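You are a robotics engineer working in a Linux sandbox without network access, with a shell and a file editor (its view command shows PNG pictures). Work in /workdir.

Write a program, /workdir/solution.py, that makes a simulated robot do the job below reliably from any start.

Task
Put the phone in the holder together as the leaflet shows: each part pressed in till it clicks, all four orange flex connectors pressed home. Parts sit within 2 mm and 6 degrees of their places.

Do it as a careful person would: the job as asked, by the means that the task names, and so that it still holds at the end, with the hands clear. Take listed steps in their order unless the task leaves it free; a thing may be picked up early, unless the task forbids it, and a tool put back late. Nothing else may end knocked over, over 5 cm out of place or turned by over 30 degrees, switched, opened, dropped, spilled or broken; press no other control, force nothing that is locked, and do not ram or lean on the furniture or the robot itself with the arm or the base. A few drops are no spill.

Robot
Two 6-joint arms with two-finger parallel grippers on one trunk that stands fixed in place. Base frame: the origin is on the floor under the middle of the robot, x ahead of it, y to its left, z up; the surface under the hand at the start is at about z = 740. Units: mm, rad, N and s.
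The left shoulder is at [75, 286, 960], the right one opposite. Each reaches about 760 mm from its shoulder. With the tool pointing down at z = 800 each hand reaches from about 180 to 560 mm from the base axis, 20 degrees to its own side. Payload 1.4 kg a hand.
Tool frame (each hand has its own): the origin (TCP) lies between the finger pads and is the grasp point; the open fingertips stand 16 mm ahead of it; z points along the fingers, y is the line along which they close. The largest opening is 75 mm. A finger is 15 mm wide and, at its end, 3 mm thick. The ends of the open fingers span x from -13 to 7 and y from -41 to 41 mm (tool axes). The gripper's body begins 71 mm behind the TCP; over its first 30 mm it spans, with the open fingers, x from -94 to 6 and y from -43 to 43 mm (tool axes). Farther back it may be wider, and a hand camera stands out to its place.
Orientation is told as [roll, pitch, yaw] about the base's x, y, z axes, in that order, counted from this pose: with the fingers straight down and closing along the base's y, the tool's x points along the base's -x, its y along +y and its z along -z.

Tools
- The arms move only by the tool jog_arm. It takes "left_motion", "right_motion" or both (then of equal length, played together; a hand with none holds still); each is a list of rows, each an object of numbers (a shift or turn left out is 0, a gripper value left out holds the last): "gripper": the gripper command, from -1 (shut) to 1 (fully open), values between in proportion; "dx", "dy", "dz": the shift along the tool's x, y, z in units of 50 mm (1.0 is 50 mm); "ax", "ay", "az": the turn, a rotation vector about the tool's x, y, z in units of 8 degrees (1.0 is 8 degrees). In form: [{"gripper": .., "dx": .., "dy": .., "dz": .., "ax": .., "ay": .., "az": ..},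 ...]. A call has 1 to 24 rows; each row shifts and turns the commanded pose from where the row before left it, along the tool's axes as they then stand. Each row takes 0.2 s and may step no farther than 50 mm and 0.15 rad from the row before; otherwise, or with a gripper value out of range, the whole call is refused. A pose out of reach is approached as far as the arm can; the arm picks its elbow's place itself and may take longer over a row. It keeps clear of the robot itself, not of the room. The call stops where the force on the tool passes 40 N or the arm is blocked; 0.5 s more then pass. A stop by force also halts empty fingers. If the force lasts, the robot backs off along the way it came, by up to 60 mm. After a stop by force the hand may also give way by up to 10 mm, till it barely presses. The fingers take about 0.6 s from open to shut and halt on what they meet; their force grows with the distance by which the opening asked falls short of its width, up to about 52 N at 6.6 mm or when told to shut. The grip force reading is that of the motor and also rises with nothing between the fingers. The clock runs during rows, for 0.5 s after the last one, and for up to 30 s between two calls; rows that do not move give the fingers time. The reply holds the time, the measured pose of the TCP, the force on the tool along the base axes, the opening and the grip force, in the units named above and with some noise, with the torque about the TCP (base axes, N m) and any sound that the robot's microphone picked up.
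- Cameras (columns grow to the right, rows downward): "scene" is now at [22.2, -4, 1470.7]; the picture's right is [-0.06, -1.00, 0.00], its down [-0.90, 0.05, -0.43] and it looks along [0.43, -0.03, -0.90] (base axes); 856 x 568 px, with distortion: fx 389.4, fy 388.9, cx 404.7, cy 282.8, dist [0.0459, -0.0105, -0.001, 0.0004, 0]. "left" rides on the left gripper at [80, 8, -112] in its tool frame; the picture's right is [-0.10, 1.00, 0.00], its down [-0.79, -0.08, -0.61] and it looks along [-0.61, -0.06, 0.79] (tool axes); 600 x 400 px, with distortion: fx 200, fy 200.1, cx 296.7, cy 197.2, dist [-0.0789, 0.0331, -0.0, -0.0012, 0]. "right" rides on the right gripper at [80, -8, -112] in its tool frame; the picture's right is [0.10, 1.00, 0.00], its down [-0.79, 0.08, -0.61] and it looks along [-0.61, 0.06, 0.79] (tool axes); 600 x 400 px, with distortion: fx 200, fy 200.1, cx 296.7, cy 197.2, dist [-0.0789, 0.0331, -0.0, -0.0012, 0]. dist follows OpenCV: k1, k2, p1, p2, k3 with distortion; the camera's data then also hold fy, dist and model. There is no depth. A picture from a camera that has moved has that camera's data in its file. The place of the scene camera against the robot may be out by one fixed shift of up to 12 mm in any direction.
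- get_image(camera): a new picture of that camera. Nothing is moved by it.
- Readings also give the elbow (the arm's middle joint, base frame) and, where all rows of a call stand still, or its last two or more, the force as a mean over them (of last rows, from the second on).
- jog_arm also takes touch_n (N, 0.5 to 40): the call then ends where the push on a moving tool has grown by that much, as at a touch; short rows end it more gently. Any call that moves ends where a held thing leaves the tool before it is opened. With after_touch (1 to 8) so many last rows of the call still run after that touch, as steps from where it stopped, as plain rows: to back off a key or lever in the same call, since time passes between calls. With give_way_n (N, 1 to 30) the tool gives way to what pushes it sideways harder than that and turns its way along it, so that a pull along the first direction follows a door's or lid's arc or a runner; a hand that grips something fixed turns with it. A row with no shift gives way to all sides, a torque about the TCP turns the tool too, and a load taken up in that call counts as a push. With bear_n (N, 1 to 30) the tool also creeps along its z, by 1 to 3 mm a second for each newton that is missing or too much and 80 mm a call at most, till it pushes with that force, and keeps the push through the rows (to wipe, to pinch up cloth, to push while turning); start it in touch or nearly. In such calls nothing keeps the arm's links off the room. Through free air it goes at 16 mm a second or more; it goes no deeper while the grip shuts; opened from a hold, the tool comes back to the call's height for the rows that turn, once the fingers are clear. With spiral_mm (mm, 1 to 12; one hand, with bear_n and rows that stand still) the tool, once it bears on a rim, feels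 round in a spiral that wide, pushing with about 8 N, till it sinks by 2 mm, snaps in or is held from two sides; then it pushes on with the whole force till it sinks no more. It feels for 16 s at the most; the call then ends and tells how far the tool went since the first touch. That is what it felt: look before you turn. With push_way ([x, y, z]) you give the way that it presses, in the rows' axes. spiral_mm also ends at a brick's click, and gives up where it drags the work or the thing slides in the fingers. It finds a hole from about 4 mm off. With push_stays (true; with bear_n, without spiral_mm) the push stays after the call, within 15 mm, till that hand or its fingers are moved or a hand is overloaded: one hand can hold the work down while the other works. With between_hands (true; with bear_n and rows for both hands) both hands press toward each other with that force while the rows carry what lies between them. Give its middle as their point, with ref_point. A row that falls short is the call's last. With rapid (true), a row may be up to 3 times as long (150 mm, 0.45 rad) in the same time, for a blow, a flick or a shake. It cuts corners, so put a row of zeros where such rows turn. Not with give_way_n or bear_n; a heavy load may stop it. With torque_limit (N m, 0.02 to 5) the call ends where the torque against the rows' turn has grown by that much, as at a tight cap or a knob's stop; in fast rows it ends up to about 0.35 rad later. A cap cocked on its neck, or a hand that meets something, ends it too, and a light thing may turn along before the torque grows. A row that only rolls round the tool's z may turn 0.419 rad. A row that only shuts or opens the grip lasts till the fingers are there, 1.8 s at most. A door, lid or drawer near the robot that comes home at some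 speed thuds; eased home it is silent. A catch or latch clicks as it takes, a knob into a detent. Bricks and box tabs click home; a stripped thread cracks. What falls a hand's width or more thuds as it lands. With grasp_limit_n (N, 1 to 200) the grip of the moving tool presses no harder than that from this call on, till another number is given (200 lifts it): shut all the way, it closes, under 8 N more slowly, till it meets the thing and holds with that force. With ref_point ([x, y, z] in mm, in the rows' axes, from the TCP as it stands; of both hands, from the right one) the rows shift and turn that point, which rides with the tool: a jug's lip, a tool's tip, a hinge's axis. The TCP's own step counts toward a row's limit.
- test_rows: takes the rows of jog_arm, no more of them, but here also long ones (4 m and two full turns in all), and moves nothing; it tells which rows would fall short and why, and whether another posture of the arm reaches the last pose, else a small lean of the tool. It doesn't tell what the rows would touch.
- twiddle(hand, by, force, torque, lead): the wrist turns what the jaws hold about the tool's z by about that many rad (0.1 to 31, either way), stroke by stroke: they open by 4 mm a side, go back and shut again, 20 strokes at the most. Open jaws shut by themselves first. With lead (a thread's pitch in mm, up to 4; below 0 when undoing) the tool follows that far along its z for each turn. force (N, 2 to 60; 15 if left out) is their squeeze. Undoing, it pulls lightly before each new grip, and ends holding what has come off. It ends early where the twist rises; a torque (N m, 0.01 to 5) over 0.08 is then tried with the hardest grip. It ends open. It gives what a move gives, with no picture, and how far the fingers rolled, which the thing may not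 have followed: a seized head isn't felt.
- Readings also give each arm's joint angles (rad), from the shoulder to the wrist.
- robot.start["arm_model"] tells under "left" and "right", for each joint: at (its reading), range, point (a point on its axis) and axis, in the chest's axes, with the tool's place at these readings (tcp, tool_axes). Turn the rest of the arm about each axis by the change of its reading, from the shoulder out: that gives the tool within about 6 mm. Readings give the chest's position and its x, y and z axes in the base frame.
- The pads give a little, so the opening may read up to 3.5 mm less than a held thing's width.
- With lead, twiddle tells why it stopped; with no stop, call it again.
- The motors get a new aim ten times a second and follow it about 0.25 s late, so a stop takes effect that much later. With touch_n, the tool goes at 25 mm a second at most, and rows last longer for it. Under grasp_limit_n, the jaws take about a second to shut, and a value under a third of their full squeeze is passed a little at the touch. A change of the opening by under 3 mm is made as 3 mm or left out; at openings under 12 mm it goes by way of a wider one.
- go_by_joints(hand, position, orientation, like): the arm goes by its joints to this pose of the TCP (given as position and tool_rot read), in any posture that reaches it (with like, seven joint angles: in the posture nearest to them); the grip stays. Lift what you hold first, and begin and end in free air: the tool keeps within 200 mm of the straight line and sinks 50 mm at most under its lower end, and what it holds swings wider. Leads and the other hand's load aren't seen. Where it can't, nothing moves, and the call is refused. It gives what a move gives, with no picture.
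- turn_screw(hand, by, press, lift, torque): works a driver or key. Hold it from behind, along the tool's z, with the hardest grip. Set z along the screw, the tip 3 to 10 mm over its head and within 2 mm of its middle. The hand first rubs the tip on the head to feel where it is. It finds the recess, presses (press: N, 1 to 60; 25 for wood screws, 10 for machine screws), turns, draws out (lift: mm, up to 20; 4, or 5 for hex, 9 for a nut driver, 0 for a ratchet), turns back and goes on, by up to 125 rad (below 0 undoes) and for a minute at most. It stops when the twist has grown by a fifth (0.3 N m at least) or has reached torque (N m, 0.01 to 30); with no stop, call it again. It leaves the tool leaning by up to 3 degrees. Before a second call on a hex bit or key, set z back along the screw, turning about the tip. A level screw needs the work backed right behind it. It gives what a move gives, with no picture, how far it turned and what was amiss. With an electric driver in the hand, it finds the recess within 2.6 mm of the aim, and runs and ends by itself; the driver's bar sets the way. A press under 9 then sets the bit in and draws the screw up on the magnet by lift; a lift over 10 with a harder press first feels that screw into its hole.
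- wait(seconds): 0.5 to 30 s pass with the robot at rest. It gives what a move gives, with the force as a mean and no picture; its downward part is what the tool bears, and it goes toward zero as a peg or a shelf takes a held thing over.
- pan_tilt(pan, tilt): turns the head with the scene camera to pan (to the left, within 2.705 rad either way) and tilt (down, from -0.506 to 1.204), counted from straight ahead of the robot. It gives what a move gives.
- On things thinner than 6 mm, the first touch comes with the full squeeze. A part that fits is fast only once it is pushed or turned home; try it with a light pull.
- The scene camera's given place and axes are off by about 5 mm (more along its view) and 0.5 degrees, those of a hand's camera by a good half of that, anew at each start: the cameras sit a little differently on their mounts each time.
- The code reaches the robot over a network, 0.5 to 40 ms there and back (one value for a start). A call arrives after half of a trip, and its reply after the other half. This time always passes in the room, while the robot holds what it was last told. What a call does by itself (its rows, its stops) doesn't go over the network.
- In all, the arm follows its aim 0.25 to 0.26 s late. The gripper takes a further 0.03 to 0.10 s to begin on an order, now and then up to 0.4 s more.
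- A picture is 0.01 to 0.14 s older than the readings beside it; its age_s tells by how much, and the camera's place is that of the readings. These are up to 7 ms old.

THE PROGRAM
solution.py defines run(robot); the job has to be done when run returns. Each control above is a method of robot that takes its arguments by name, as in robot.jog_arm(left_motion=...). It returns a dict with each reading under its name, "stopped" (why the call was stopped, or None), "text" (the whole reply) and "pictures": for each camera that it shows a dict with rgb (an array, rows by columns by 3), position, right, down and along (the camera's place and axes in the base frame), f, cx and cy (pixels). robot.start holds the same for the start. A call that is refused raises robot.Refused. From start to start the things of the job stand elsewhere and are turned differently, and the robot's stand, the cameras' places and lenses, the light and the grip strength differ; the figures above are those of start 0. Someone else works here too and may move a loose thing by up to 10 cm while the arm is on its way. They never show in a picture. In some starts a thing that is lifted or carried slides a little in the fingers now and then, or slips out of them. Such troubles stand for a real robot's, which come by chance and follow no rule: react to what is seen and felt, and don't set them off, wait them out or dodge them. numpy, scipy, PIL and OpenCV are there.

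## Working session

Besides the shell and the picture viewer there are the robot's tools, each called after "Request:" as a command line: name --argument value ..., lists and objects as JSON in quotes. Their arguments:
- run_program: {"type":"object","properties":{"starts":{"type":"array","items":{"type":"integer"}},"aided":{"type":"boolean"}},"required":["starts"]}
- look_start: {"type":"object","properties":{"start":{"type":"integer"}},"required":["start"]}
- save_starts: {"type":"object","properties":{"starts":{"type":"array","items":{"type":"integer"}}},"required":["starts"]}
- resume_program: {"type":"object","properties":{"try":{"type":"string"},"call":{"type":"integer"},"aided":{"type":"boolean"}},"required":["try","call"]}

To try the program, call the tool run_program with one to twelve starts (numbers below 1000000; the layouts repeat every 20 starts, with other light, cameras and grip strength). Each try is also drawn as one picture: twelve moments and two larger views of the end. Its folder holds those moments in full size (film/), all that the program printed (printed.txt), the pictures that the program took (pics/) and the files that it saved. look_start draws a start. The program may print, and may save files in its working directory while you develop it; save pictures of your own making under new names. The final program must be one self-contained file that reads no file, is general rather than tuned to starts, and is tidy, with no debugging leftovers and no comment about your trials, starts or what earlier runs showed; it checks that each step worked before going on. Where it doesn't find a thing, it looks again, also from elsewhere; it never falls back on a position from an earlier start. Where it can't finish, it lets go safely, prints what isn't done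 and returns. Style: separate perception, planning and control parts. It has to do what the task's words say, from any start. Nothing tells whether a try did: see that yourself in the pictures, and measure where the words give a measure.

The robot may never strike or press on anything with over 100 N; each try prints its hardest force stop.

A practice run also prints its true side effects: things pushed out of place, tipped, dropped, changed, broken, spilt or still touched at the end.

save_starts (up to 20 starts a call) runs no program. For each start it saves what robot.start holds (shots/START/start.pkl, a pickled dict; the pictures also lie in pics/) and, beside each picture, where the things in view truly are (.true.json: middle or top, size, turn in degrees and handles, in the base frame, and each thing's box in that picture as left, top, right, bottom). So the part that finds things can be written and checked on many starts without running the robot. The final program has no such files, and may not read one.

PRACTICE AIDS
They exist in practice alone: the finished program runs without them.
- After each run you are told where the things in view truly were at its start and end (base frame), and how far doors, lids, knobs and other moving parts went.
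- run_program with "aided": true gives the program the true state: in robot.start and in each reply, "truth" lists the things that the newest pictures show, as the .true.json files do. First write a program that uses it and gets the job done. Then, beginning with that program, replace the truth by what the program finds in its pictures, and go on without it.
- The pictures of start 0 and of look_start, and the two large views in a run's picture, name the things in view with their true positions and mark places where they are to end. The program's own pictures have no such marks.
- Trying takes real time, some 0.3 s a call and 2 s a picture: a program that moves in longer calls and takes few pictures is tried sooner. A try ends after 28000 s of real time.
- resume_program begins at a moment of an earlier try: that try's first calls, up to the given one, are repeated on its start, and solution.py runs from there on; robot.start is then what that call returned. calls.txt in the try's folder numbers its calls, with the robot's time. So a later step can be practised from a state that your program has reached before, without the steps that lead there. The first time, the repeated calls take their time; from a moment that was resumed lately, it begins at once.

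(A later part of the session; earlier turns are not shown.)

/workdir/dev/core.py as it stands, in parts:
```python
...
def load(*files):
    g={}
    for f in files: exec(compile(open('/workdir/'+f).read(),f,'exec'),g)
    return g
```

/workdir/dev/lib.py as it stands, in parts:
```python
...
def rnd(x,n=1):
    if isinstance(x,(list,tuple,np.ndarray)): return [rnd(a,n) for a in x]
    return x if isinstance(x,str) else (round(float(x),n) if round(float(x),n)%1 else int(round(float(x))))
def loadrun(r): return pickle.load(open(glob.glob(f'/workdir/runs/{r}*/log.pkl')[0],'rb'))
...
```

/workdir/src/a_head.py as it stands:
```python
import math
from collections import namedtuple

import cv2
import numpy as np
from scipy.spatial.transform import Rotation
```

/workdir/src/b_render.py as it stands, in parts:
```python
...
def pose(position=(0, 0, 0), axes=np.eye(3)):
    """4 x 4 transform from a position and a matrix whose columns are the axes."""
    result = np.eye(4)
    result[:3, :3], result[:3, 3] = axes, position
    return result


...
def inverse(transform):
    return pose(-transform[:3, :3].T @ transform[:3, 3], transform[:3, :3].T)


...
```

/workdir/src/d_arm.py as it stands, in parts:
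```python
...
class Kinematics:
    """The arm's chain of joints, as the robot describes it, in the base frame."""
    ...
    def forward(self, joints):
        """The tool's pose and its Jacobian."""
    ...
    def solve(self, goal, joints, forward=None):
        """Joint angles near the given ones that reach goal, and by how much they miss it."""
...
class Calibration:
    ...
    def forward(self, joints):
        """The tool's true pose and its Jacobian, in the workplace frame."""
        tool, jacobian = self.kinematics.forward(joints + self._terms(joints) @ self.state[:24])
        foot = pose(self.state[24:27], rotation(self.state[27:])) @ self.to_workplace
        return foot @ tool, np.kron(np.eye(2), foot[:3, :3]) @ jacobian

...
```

Request:
run_program --starts '[6,0]' --aided true

```text
start 6: the program ran to its end; ended at 66 s after 108 calls; force stops 0; side effects: none; picture: runs/011_start6/film.png
truly, at the start (base frame, mm): selfie camera middle [261.0, 305.0, 752.0], turned -82.0 degrees; earpiece middle [264.0, 396.0, 745.0], turned -96.0 degrees; light sensor middle [261.0, 425.0, 752.0], turned -85.0 degrees; logic board middle [421.0, 320.0, 751.0], turned -94.0 degrees; copper shield middle [312.0, 304.0, 751.0], turned -83.0 degrees; tin shield middle [331.0, 423.0, 744.0], turned -83.0 degrees; main camera middle [355.0, 318.0, 745.0], turned -89.0 degrees; wide-angle camera middle [364.0, 375.0, 752.0], turned -95.0 degrees; port board middle [264.0, -13.0, 752.0], turned -85.0 degrees; brass shield middle [306.0, -59.0, 744.0], turned -95.0 degrees; vibration motor middle [264.0, -137.0, 752.0], turned -90.0 degrees; loudspeaker middle [360.0, -50.0, 745.0], turned -104.0 degrees; earphone jack middle [346.0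, -134.0, 745.0], turned -82.0 degrees; pouch battery middle [418.0, -33.0, 752.0], turned -87.0 degrees; camera cover middle [434.0, 425.0, 750.0], turned -90.0 degrees; speaker cover middle [418.0, -137.0, 750.0], turned -94.0 degrees
truly, at the end (base frame, mm): logic board middle [421.0, 320.0, 751.0], turned -94.0 degrees; copper shield middle [312.0, 304.0, 751.0], turned -83.0 degrees; main camera middle [355.0, 318.0, 745.0], turned -89.0 degrees; wide-angle camera middle [364.0, 375.0, 752.0], turned -95.0 degrees; port board middle [264.0, -13.0, 752.0], turned -85.0 degrees; brass shield middle [306.0, -59.0, 744.0], turned -95.0 degrees; vibration motor middle [264.0, -137.0, 752.0], turned -90.0 degrees; loudspeaker middle [360.0, -50.0, 745.0], turned -104.0 degrees; earphone jack middle [346.0, -134.0, 745.0], turned -82.0 degrees; pouch battery middle [418.0, -33.0, 752.0], turned -87.0 degrees; camera cover middle [434.0, 425.0, 750.0], turned -90.0 degrees; speaker cover middle [418.0, -137.0, 750.0], turned -94.0 degrees; phone frame middle [376.0, 150.0, 757.0], turned -90.0 degrees; display connector middle [381.0, 178.0, 765.0], turned to 120.0 degrees (shut 0.0, open 125.0); fingerprint connector middle [366.0, 178.0, 765.0], turned to 120.0 degrees (shut 0.0, open 125.0); port connector middle [376.0, 105.0, 766.0], turned to 120.0 degrees (shut 0.0, open 125.0)
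truly, parts that move: display connector turns from 0 (shut) to 125 (open) degrees: 120 at the start, 120 to 120 on the way, 120 at the end; fingerprint connector turns from 0 (shut) to 125 (open) degrees: 120 at the start, 120 to 120 on the way, 120 at the end; port connector turns from 0 (shut) to 125 (open) degrees: 120 at the start, 120 to 120 on the way, 120 at the end
first [6.5, 5.2, 5.7, 2.9, 6.9, -2.4]
mount [-1.24, -3.1, 1.37, 0.08, -0.82, -0.6] 0.6
[0.7, -0.8, 0.2, 0.0, 1.0, -0.7]
[-0.3, 1.2, -0.2, -0.2, 1.2, 0.5]
[-0.2, -1.3, -0.4, 0.3, -0.6, -0.8]
[-0.2, 0.0, 0.3, -0.3, 0.5, -0.2]
[0.7, 1.3, 0.5, 0.3, -0.4, 0.8]
[-0.3, -1.4, -0.9, -0.6, 0.1, -0.5]
[-0.6, 0.1, 1.2, 0.1, 0.3, -0.0]
[1.1, 1.1, -1.0, 0.3, -0.3, 0.9]
[-0.3, -0.7, 0.3, -0.0, -0.3, -0.8]
[-0.0, -0.2, -0.5, -0.4, 0.4, 0.2]
[-0.2, 1.0, 0.2, 0.2, 0.4, 0.3]
[0.4, -0.3, 0.5, 0.0, -0.7, -0.6]
[0.1, 0.8, -0.1, -0.2, 0.8, 0.4]
[-0.1, -0.7, 0.5, -0.1, -0.4, -0.2]
[0.0, 0.1, -1.2, 0.5, 0.0, -0.2]
[-0.3, -0.2, 0.3, -0.0, 0.2, -0.3]
[0.9, -1.4, 0.0, -1.0, -1.3, -0.5]
[0.8, 1.1, -0.0, 0.3, 0.1, 0.9]
[0.0, 0.2, -0.6, 0.3, -0.1, -0.2]
[-0.6, -1.9, 0.1, -0.4, -0.1, -0.7]
[0.1, 0.3, 0.5, 0.2, -0.2, -0.0]
[0.0, 0.2, -0.5, 0.2, 0.1, -0.1]
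[0.9, 1.0, 0.6, -0.4, 0.1, 0.5]
[-0.5, -0.7, -0.4, 0.4, -0.0, -0.2]
[-0.1, -0.7, 0.6, -0.5, -0.1, -0.4]
[0.5, 1.4, -0.6, 0.5, 0.3, 0.6]
[-0.3, -1.2, 0.0, -0.4, 0.1, -1.0]
[0.4, 1.0, 0.5, -0.0, -0.1, 0.8]
[-0.2, -1.2, 0.0, -0.1, -0.2, -0.6]
[0.3, 0.6, -0.4, 0.2, -0.4, 0.7]
[0.2, 0.5, -0.2, 0.2, 0.1, 0.1]
[-0.2, -0.0, -0.1, -0.1, 0.4, -0.4]
[0.7, -3.8, 0.8, 2.0, -0.4, -4.4]
[-0.2, -0.3, -1.1, 0.2, 0.4, -0.3]
[0.4, 1.2, 0.9, -0.0, -0.3, 0.7]
[-0.1, -1.6, 0.0, 0.1, -0.5, -0.9]
[-0.0, -0.1, -0.8, 0.5, 0.6, -0.1]
[0.2, 0.5, 0.7, -0.6, -0.4, 0.7]
[-0.0, -0.3, -0.8, -0.0, 0.6, -0.7]
[0.1, 0.5, 0.5, 0.2, -0.6, 0.6]
[-0.7, -1.4, 0.1, 0.7, 0.3, -1.1]
[0.0, 0.4, -0.5, -0.3, 0.1, 0.6]
[0.5, 1.4, 1.1, 0.3, -0.2, 0.3]
[-0.4, -2.3, -1.4, -0.6, 0.2, -0.8]
[0.6, 1.4, 0.0, 0.2, -0.1, 0.4]
[-0.7, -1.3, 1.0, 0.4, 0.0, -0.6]
[0.2, 0.8, 0.2, -0.1, -0.0, 0.3]
[-0.2, -2.1, -0.3, -0.2, -0.2, -1.1]

start 0: the program ran to its end; ended at 67 s after 108 calls; force stops 0; side effects: none; picture: runs/011_start0/film.png
truly, at the start (base frame, mm): earpiece middle [257.0, 204.0, 745.0], turned -101.0 degrees; light sensor middle [261.0, 275.0, 752.0], turned -85.0 degrees; logic board middle [421.0, 174.0, 751.0], turned -96.0 degrees; copper shield middle [356.0, 181.0, 744.0], turned -82.0 degrees; tin shield middle [291.0, 254.0, 744.0], turned -88.0 degrees; main camera middle [327.0, 268.0, 745.0], turned -74.0 degrees; wide-angle camera middle [364.0, 225.0, 752.0], turned -95.0 degrees; port board middle [264.0, -165.0, 752.0], turned -79.0 degrees; brass shield middle [316.0, -283.0, 744.0], turned -73.0 degrees; vibration motor middle [264.0, -287.0, 752.0], turned -90.0 degrees; loudspeaker middle [355.0, -206.0, 745.0], turned -116.0 degrees; earphone jack middle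 [279.0, -236.0, 745.0], turned -69.0 degrees; pouch battery middle [418.0, -183.0, 752.0], turned -87.0 degrees; camera cover middle [423.0, 274.0, 750.0], turned -91.0 degrees; speaker cover middle [418.0, -287.0, 750.0], turned -94.0 degrees; port connector middle [376.0, -45.0, 766.0], turned to 120.0 degrees (shut 0.0, open 125.0)
truly, at the end (base frame, mm): earpiece middle [257.0, 204.0, 745.0], turned -101.0 degrees; light sensor middle [261.0, 275.0, 752.0], turned -85.0 degrees; logic board middle [421.0, 174.0, 751.0], turned -96.0 degrees; copper shield middle [356.0, 181.0, 744.0], turned -82.0 degrees; tin shield middle [291.0, 254.0, 744.0], turned -88.0 degrees; main camera middle [327.0, 268.0, 745.0], turned -74.0 degrees; port board middle [264.0, -165.0, 752.0], turned -79.0 degrees; brass shield middle [316.0, -283.0, 744.0], turned -73.0 degrees; vibration motor middle [264.0, -287.0, 752.0], turned -90.0 degrees; loudspeaker middle [355.0, -206.0, 745.0], turned -116.0 degrees; earphone jack middle [279.0, -236.0, 745.0], turned -69.0 degrees; pouch battery middle [418.0, -183.0, 752.0], turned -87.0 degrees; camera cover middle [423.0, 274.0, 750.0], turned -91.0 degrees; speaker cover middle [418.0, -287.0, 750.0], turned -94.0 degrees; display connector middle [381.0, 28.0, 765.0], turned to 120.0 degrees (shut 0.0, open 125.0); phone frame middle [376.0, 0.0, 757.0], turned -90.0 degrees
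truly, parts that move: port connector turns from 0 (shut) to 125 (open) degrees: 120 at the start, 120 to 120 on the way, 120 at the end; display connector turns from 0 (shut) to 125 (open) degrees: 120 at the start, 120 to 120 on the way, 120 at the end
first [-0.8, -1.3, -0.6, 2.7, 0.1, 0.7]
mount [1.07, -0.37, 2.17, 0.8, -1.5, -0.43] 0.6
[1.6, -3.3, -2.5, 0.3, 0.3, -1.1]
[-0.7, -0.6, 0.2, -0.2, 1.7, 0.2]
[-0.6, 1.4, -0.4, -0.1, -0.8, 0.6]
[-0.6, -0.3, 0.5, 0.3, 0.8, 0.6]
[1.7, -1.2, 0.5, -0.2, -0.5, -1.0]
[-1.0, 2.0, -1.7, 0.5, 0.3, 0.5]
[-0.7, -0.6, 2.2, -0.3, 0.0, -0.1]
[1.8, -1.3, -1.6, -0.2, -0.2, -0.8]
[-1.4, 1.5, 0.6, -0.0, -0.4, 0.9]
[0.1, 0.1, -0.3, 0.4, 1.0, -0.6]
[0.7, -1.2, 0.3, -0.5, -0.1, -0.3]
[-0.4, 0.9, 0.3, 0.1, -0.8, 0.8]
[0.1, -1.3, -0.2, 0.1, 1.2, -0.2]
[-0.2, 1.1, 0.1, 0.3, -0.6, -0.2]
[0.3, -0.7, -1.2, -0.8, -0.0, 0.1]
[-0.9, 0.6, 0.5, 0.2, -0.1, 0.5]
[1.0, 1.0, 0.3, 0.8, -1.3, 0.1]
[1.4, -1.0, -0.1, -0.3, 0.0, -0.9]
[0.2, -0.3, -1.3, -0.5, -0.4, 0.4]
[-1.6, 2.1, 0.3, 0.7, 0.3, 0.3]
[0.2, -0.3, 0.3, -0.1, -0.3, 0.0]
[-0.0, -0.4, -0.7, -0.4, -0.3, 0.0]
[1.5, -0.8, 0.8, 0.7, 0.1, -0.4]
[-1.5, 1.3, -0.6, -0.6, -0.0, 0.2]
[0.1, 0.4, 0.8, 0.5, 0.1, 0.3]
[1.3, -1.8, -0.8, -0.6, 0.0, -0.5]
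[-1.1, 1.4, 0.0, 0.3, 0.2, 0.5]
[1.4, -1.1, 0.9, 0.3, -0.2, -0.6]
[-1.2, 1.1, 0.1, 0.1, 0.1, 0.3]
[0.8, -1.0, -1.1, -0.3, -0.2, -0.5]
[0.6, -0.2, -0.4, -0.3, -0.3, 0.0]
[-0.0, -0.1, 0.3, 0.0, 0.6, 0.3]
[0.7, 2.6, -0.2, -1.6, 0.2, 5.5]
[-0.7, 0.7, -1.1, -0.1, 0.4, 0.3]
[0.7, -1.5, 1.3, 0.1, -0.1, -0.8]
[-0.3, 1.1, -0.1, 0.0, -0.7, 0.9]
[-0.5, 0.1, -0.7, -0.6, 0.5, 0.3]
[0.1, -1.3, 0.1, 0.5, -0.0, -1.3]
[-0.5, 1.6, -0.7, 0.0, 0.5, 1.6]
[0.6, -0.9, 0.6, 0.4, -0.5, -1.3]
[-0.5, 1.1, -0.3, -1.0, 0.1, 1.4]
[0.3, -1.1, -0.6, 0.3, 0.4, -0.7]
[0.6, -0.7, 1.3, 0.1, -0.3, -0.1]
[-0.9, 2.2, -1.1, 0.7, 0.1, 0.6]
[1.0, -1.0, -0.8, -0.3, 0.3, -0.1]
[-1.4, 0.9, 1.5, -0.8, -0.4, 0.2]
[0.2, -1.0, 0.3, 0.3, 0.1, -0.2]
[-0.3, 2.2, -0.9, 0.4, 0.0, 1.0]
```

```bash
cd /workdir/dev && cat > an9.py <<'E'
from lib import *
for run,st,O in (('011_start6',6,(376,150)),('011_start0',0,(376,0))):
    LOG,PICS=loadrun(run); side=PICS[0]['side']; S=pickle.load(open(f'/workdir/shots/{st}/start.pkl','rb'))
    K=Kinematics(S['arm_model'][side],pose(S['chest position'],np.array(S['chest axes']).T))
    for b in range(3):
        PP=PICS[16*b:16*b+16]; E=[];T=[];L=[];D=[];Q=[]
        for P in PP:
            tool=pose((*O,740))@P['camera']@inverse(P['mount'])
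            tool=pose((-15 if st==6 else 0,0,0))@tool
            q,_=K.solve(tool,P['joints']); E.append(q-P['joints']); J=K.forward(P['joints'])[1]
            r=P['reply']; T.append(J.T@np.r_[r[side+'_force'],np.array(r[side+'_wrist_torque'])*1000]/1000); L.append(P['command']-P['joints']); Q.append(P['joints'])
        E,T,L,Q=map(np.array,(E,T,L,Q)); E-=E.mean(0); D=np.sign(np.diff(Q,axis=0,prepend=Q[:1]))
        print(run,b,'std mrad',(E.std(0)*1000).round(1))
        for j in range(6):
            out=[]
            for X in (L[1:,j]*1000,D[1:,j],T[1:,j]):
                A=np.c_[X,np.ones(15),Q[1:,j]-Q[1:,j].mean()]; c=np.linalg.lstsq(A,E[1:,j]*1000,rcond=None)[0]; out.append(f'{c[0]:.2f} (res {(E[1:,j]*1000-A@c).std():.1f})')
            k=np.polyfit(L[:,j],T[:,j],1)[0]
            print('  J',j+1,'by lead',out[0],'by dir',out[1],'by torque',out[2],'K',round(k,1), 'lead*dir',(L[1:,j]*D[1:,j]*1000).mean().round(1),(L[1:,j]*D[1:,j]*1000).std().round(1))
        if b==0 and st==6:
            for k in range(16): print((E[k]*1000).round(1),(L[k]*1000).round(0),((Q[k]-Q[max(k-1,0)])*1000).round(0))
E
python an9.py
```

```text
011_start6 0 std mrad [2.  1.3 0.8 2.  1.9 0.8]
  J 1 by lead -0.75 (res 1.3) by dir -1.58 (res 0.8) by torque 3.62 (res 1.4) K -118.6 lead*dir 0.6 1.1
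  J 2 by lead -0.16 (res 0.8) by dir -1.20 (res 0.4) by torque -0.37 (res 0.9) K -4.1 lead*dir 3.7 3.2
  J 3 by lead 0.01 (res 0.6) by dir -0.05 (res 0.6) by torque 0.08 (res 0.6) K -69.6 lead*dir -0.7 4.4
  J 4 by lead -0.09 (res 0.8) by dir -1.03 (res 0.6) by torque 0.20 (res 1.1) K 16.0 lead*dir 5.1 7.0
  J 5 by lead -0.18 (res 0.4) by dir -1.52 (res 0.4) by torque 4.20 (res 1.0) K -3.9 lead*dir 7.5 2.5
  J 6 by lead -0.12 (res 0.4) by dir -0.66 (res 0.5) by torque 4.98 (res 0.7) K -4.4 lead*dir 5.1 3.6
[ 1.4 -1.8 -0.3 -1.5  2.   0.6] [-1.  5. -0.  7. -6. -6.] [0. 0. 0. 0. 0. 0.]
[-2.9  0.6  1.2  1.4 -1.9 -0.3] [  0.  -8.   8. -18.   5.   2.] [  8.  -3.   9. -49.  24.   1.]
[ 2.7  0.6  0.2 -1.2  2.4  0. ] [ -2.   4.  -7.  12. -11.  -7.] [-13.  -1.   5.   4. -33.  -1.]
[ 2.7  1.3 -0.5  1.1 -1.2 -0.9] [ 0. -5.  0. -1. 10. 10.] [-5. -7. 10. -1.  7. 29.]
[-2.5 -1.8  1.   0.7  2.4 -0.3] [ -1.   3.   1.  -2. -10.   2.] [23.  6. -9.  1. -6.  7.]
[ 2.1  1.4 -0.  -2.6 -1.9  0.3] [-2. -7.  3.  6.  9. -1.] [-12.  -8.   1.  32.  17.  -1.]
[ 2.6 -1.9  1.2  2.2 -1.8  0.6] [ -2.  -0.   8. -17.   5.  -5.] [-14.   5. -12. -34.   7.  -1.]
[-2.7  0.6  0.2 -1.4  0.8  1.5] [ 2. -2. -1.  7. -2. -4.] [13. -6. 24. 12. -3. -9.]
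[ 1.1 -1.  -0.4 -2.4  1.5 -0.1] [ -3.   1.   5.   2. -10.   0.] [ -9.  13. -12.  27. -18.  -1.]
[ 0.9  1.1 -0.6 -2.6 -2.3  1. ] [-0. -6.  4.  4.  9. -6.] [ -1. -15.   7.   4.  36. -20.]
[-1.7  0.4  1.3 -0.4 -1.9  0.5] [ 0. -6.  3. -6.  5. -4.] [  2.  -3.  -7.  -2.   1. -17.]
[ 0.3 -1.3 -1.1 -1.9  1.7 -1.4] [ 0.  2.  6.  2. -6. 10.] [ -2.  12.   4.  12. -44.   2.]
[-3.4  0.8 -0.8  3.5 -2.  -1.2] [ 0. -2.  1. -8.  6.  9.] [ 21.  -3.  -4. -66.  30.  35.]
[-0.8 -1.7 -1.   2.3 -1.5  0.7] [ 1.  6. -2. 10.  6. -8.] [ -3.   5.   6.  -1.   8. -39.]
[-0.4  1.5 -0.4  0.4  2.1 -0.1] [ 1. -8.  4. -0. -6.  1.] [ -1. -11.  -0.   4. -19.  -0.]
[ 0.8  1.1 -0.1  2.4  1.5 -0.8] [ -2.  -2.  -1.  -8. -11.   8.] [ -1.  -2. -12.  -5.  -5.   1.]
011_start6 1 std mrad [2.7 1.1 1.3 0.9 1.8 1. ]
  J 1 by lead -0.81 (res 1.4) by dir -2.25 (res 0.8) by torque 3.52 (res 2.0) K -44.3 lead*dir 1.6 1.1
  J 2 by lead -0.06 (res 0.8) by dir -0.48 (res 0.7) by torque 0.19 (res 0.8) K -96.4 lead*dir 4.4 2.6
  J 3 by lead 0.22 (res 0.8) by dir -0.37 (res 0.9) by torque -0.16 (res 0.9) K 68.1 lead*dir -0.2 2.0
  J 4 by lead -0.05 (res 0.7) by dir -0.62 (res 0.6) by torque 0.10 (res 0.8) K -23.5 lead*dir 5.7 6.5
  J 5 by lead -0.20 (res 0.9) by dir -1.62 (res 0.6) by torque 4.44 (res 1.3) K -5.7 lead*dir 6.8 2.8
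  J 6 by lead -0.07 (res 0.5) by dir -0.83 (res 0.4) by torque 5.12 (res 0.6) K -1.9 lead*dir 8.0 3.5
011_start6 2 std mrad [2.6 1.3 0.8 1.6 1.6 1.1]
  J 1 by lead -0.26 (res 1.8) by dir -1.93 (res 1.0) by torque 4.02 (res 1.6) K -59.5 lead*dir 0.9 1.8
  J 2 by lead -0.17 (res 0.8) by dir -1.00 (res 0.6) by torque -0.32 (res 1.0) K -49.0 lead*dir 3.7 2.0
  J 3 by lead -0.03 (res 0.6) by dir 0.10 (res 0.6) by torque -0.07 (res 0.6) K -112.4 lead*dir -0.1 2.3
  J 4 by lead -0.15 (res 0.7) by dir -1.12 (res 0.6) by torque -0.01 (res 1.1) K 20.1 lead*dir 6.7 3.6
  J 5 by lead -0.19 (res 0.6) by dir -1.41 (res 0.8) by torque 2.92 (res 1.4) K -1.5 lead*dir 7.3 3.6
  J 6 by lead -0.08 (res 0.6) by dir -0.66 (res 0.5) by torque 1.05 (res 0.7) K -9.1 lead*dir 6.4 4.2
011_start0 0 std mrad [2.1 1.9 1.7 2.1 2.5 1.5]
  J 1 by lead -0.75 (res 1.5) by dir -1.89 (res 0.8) by torque 0.65 (res 1.7) K -100.4 lead*dir 0.6 1.1
  J 2 by lead -0.16 (res 1.5) by dir -1.29 (res 1.2) by torque -1.01 (res 1.3) K 58.5 lead*dir 2.6 3.8
  J 3 by lead -0.01 (res 1.4) by dir -0.39 (res 1.4) by torque 0.31 (res 1.3) K 57.3 lead*dir -1.0 5.9
  J 4 by lead -0.12 (res 1.1) by dir -0.91 (res 1.1) by torque -0.02 (res 1.4) K -52.0 lead*dir 5.1 6.7
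  J 5 by lead -0.24 (res 0.6) by dir -2.09 (res 0.9) by torque 3.56 (res 1.6) K -3.4 lead*dir 8.4 3.1
  J 6 by lead -0.19 (res 0.6) by dir -1.02 (res 1.1) by torque 0.53 (res 1.5) K -1.6 lead*dir 5.5 5.0
011_start0 1 std mrad [2.5 1.4 1.6 1.3 2.1 1.5]
  J 1 by lead -1.17 (res 1.5) by dir -2.50 (res 0.5) by torque 6.30 (res 1.4) K -94.4 lead*dir 0.7 1.4
  J 2 by lead -0.05 (res 0.9) by dir -0.60 (res 0.8) by torque 0.11 (res 0.9) K -114.6 lead*dir 4.3 2.4
  J 3 by lead -0.02 (res 1.3) by dir -1.08 (res 1.2) by torque 0.57 (res 1.2) K 57.8 lead*dir -1.4 3.5
  J 4 by lead -0.05 (res 1.3) by dir -0.52 (res 1.3) by torque -0.69 (res 1.2) K -13.3 lead*dir 7.4 6.0
  J 5 by lead -0.19 (res 0.7) by dir -1.52 (res 0.9) by torque 6.88 (res 1.4) K -8.6 lead*dir 9.0 3.2
  J 6 by lead -0.09 (res 0.9) by dir -1.15 (res 0.7) by torque 1.63 (res 1.0) K -5.7 lead*dir 7.8 3.2
011_start0 2 std mrad [2.3 1.9 2.2 2.1 2.1 1.9]
  J 1 by lead -0.46 (res 1.7) by dir -2.25 (res 0.6) by torque 2.57 (res 1.6) K -50.7 lead*dir 0.7 1.2
  J 2 by lead -0.26 (res 1.3) by dir -1.40 (res 1.3) by torque -0.89 (res 1.6) K 9.4 lead*dir 2.7 4.2
  J 3 by lead 0.01 (res 2.0) by dir -1.04 (res 1.8) by torque 0.81 (res 1.5) K 73.9 lead*dir 0.5 4.7
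  J 4 by lead -0.18 (res 1.4) by dir -1.52 (res 1.1) by torque -0.64 (res 1.3) K -7.9 lead*dir 5.2 3.8
  J 5 by lead -0.21 (res 0.7) by dir -1.84 (res 0.8) by torque 5.76 (res 1.8) K -4.7 lead*dir 8.5 3.9
  J 6 by lead -0.18 (res 1.1) by dir -1.37 (res 1.2) by torque 1.43 (res 1.6) K -10.7 lead*dir 7.4 3.8
```

```bash
cd /workdir/dev && cat > an9b.py <<'E'
from lib import *
for run,st,O in (('011_start6',6,(376,150)),('011_start0',0,(376,0))):
    LOG,PICS=loadrun(run); side=PICS[0]['side']; S=pickle.load(open(f'/workdir/shots/{st}/start.pkl','rb'))
    K=Kinematics(S['arm_model'][side],pose(S['chest position'],np.array(S['chest axes']).T))
    for b in range(3):
        PP=PICS[16*b:16*b+16]; C=np.array([P['command'] for P in PP]); Q=np.array([P['joints'] for P in PP])
        T=np.array([K.solve(pose((*O,740))@P['camera']@inverse(P['mount']),P['joints'])[0] for P in PP])
        J=K.forward(Q.mean(0))[1]
        D=np.clip((C[1:]-Q[:-1])/0.008,-1,1); L=(C-T)[1:]; L-=L.mean(0)
        raw=L@J.T
        k=[np.polyfit(D[:,j],L[:,j],1) for j in range(6)]; R=L-np.array([np.polyval(k[j],D[:,j]) for j in range(6)]).T
        # prediction of true from read with hysteresis
        sl=np.zeros(6); SL=[]
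        for i in range(16):
            if i: sl=np.clip(sl+(Q[i]-Q[i-1])/np.array([2.3,1.2,1,1.3,1.8,1])*1000,-1,1)
            SL.append(sl)
        SL=np.array(SL)[1:]; E=(T-Q)[1:]; E0=E-E.mean(0); kk=[np.polyfit(SL[:,j],E[:,j],1) for j in range(6)]; E1=E-np.array([np.polyval(kk[j],SL[:,j]) for j in range(6)]).T
        print(run,b,'lead',rnd([x[0]*1000 for x in k]),'res',(R.std(0)*1000).round(1),'cart raw',raw.std(0)[:3].round(2),'comp',(R@J.T).std(0)[:3].round(2))
        print('      play',rnd([x[0]*1000 for x in kk]),'pred raw',(E0@J.T).std(0)[:3].round(2),'comp',(E1@J.T).std(0)[:3].round(2))
E
python an9b.py
```

```text
011_start6 0 lead [3.8, 5.7, 1.2, 10.2, 9.8, 7.9] res [1.  2.  3.8 3.9 2.  2. ] cart raw [2.33 2.03 1.77] comp [0.7  0.5  0.49]
      play [-2.5, -1.2, -0.2, -1.7, -1.9, -0.8] pred raw [0.58 0.86 0.47] comp [0.39 0.23 0.15]
011_start6 1 lead [4.6, 6.6, 0.5, 9.2, 9.1, 9.8] res [1.4 1.  1.5 2.3 2.1 2.5] cart raw [2.26 2.69 2.2 ] comp [0.67 0.49 0.4 ]
      play [-2.9, -1, -0.7, -0.4, -1.7, -1] pred raw [0.46 1.1  0.46] comp [0.2  0.2  0.15]
011_start6 2 lead [4.1, 5.7, 1, 8.9, 9.9, 8.2] res [0.9 1.5 2.1 2.8 2.2 2.8] cart raw [1.78 2.21 1.8 ] comp [0.47 0.59 0.36]
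      play [-3, -1.4, -0.2, -1.3, -1.6, -0.9] pred raw [0.58 0.97 0.49] comp [0.18 0.19 0.13]
011_start0 0 lead [3.6, 6.2, -0.2, 10.7, 11.6, 10.5] res [0.9 2.3 4.8 3.3 2.4 2.2] cart raw [2.47 2.22 2.13] comp [0.97 0.68 1.  ]
      play [-2.2, -1.5, -0.7, -1.6, -2.5, -1.3] pred raw [0.7  0.94 0.58] comp [0.36 0.37 0.32]
011_start0 1 lead [3.5, 6.4, 1.8, 9.9, 11.9, 9.7] res [1.2 1.5 3.7 3.8 2.4 1.9] cart raw [1.89 2.75 2.59] comp [0.96 0.63 0.53]
      play [-2.5, -1, -1.2, -0.8, -2.2, -1.4] pred raw [0.8  1.   0.52] comp [0.24 0.22 0.24]
011_start0 2 lead [3.6, 5.8, 3.5, 8, 11.7, 10.8] res [1.3 2.8 4.  3.  2.3 2.4] cart raw [1.82 2.64 2.39] comp [0.51 0.77 0.76]
      play [-2.4, -1.7, -1.2, -1.7, -2.1, -1.6] pred raw [0.71 0.99 0.56] comp [0.36 0.29 0.29]
```

```bash
cd /workdir; ls; ls src dev; wc -l src/* dev/*.py; cat mk.sh
```

```text
__pycache__
dev
mk.sh
pics
runs
shots
solution.py
src
start0
dev:
an7.py
an9.py
an9b.py
arm1.py
arm2.py
arm3.py
ba.pkl
ba.py
base.py
cams0.pkl
cams2.pkl
cams3.pkl
comp.py
core.py
e1.py
e2.py
e3.py
e4.py
e5.py
e6.py
e7.py
e8.py
e9.py
fing.pkl
fing1.py
fit1.py
fit2.py
fit3.py
fit4.py
fit5.py
fit6.py
fit7.py
fitlib.py
geo.py
lev.pkl
lev.py
lib.py
m1.pkl
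m2.pkl
model0.py
model1.py
model2.py
parts0.py
parts_fit.pkl
pc1.py
pc2.py
resc.py
s1.py
set6.pkl
sfm.pkl
sfm.py
t1.py
v1.py
v2.py
xbase.py

src:
a_head.py
a_model.py
a_place.py
b_render.py
c_align.py
d_arm.py
e_world.py
     7 src/a_head.py
    91 src/a_model.py
    28 src/a_place.py
   261 src/b_render.py
   127 src/c_align.py
   182 src/d_arm.py
   104 src/e_world.py
    13 dev/an7.py
    21 dev/an9.py
    19 dev/an9b.py
    20 dev/arm1.py
    29 dev/arm2.py
    27 dev/arm3.py
    43 dev/ba.py
    58 dev/base.py
    32 dev/comp.py
     5 dev/core.py
    17 dev/e1.py
    17 dev/e2.py
    25 dev/e3.py
    61 dev/e4.py
    49 dev/e5.py
    39 dev/e6.py
    26 dev/e7.py
    36 dev/e8.py
    12 dev/e9.py
    50 dev/fing1.py
    15 dev/fit1.py
    11 dev/fit2.py
    21 dev/fit3.py
    28 dev/fit4.py
    44 dev/fit5.py
    16 dev/fit6.py
    34 dev/fit7.py
   102 dev/fitlib.py
    24 dev/geo.py
    14 dev/lev.py
    22 dev/lib.py
    30 dev/model0.py
    38 dev/model1.py
    14 dev/model2.py
    28 dev/parts0.py
    34 dev/pc1.py
     9 dev/pc2.py
    14 dev/resc.py
     8 dev/s1.py
    40 dev/sfm.py
    16 dev/t1.py
     7 dev/v1.py
    10 dev/v2.py
    51 dev/xbase.py
  2029 total
#!/bin/bash
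cd /workdir; for f in src/a_head.py src/a_model.py src/a_place.py src/[b-z]_*.py "$@"; do cat $f; echo; echo; done > solution.py; python -m py_compile solution.py
```

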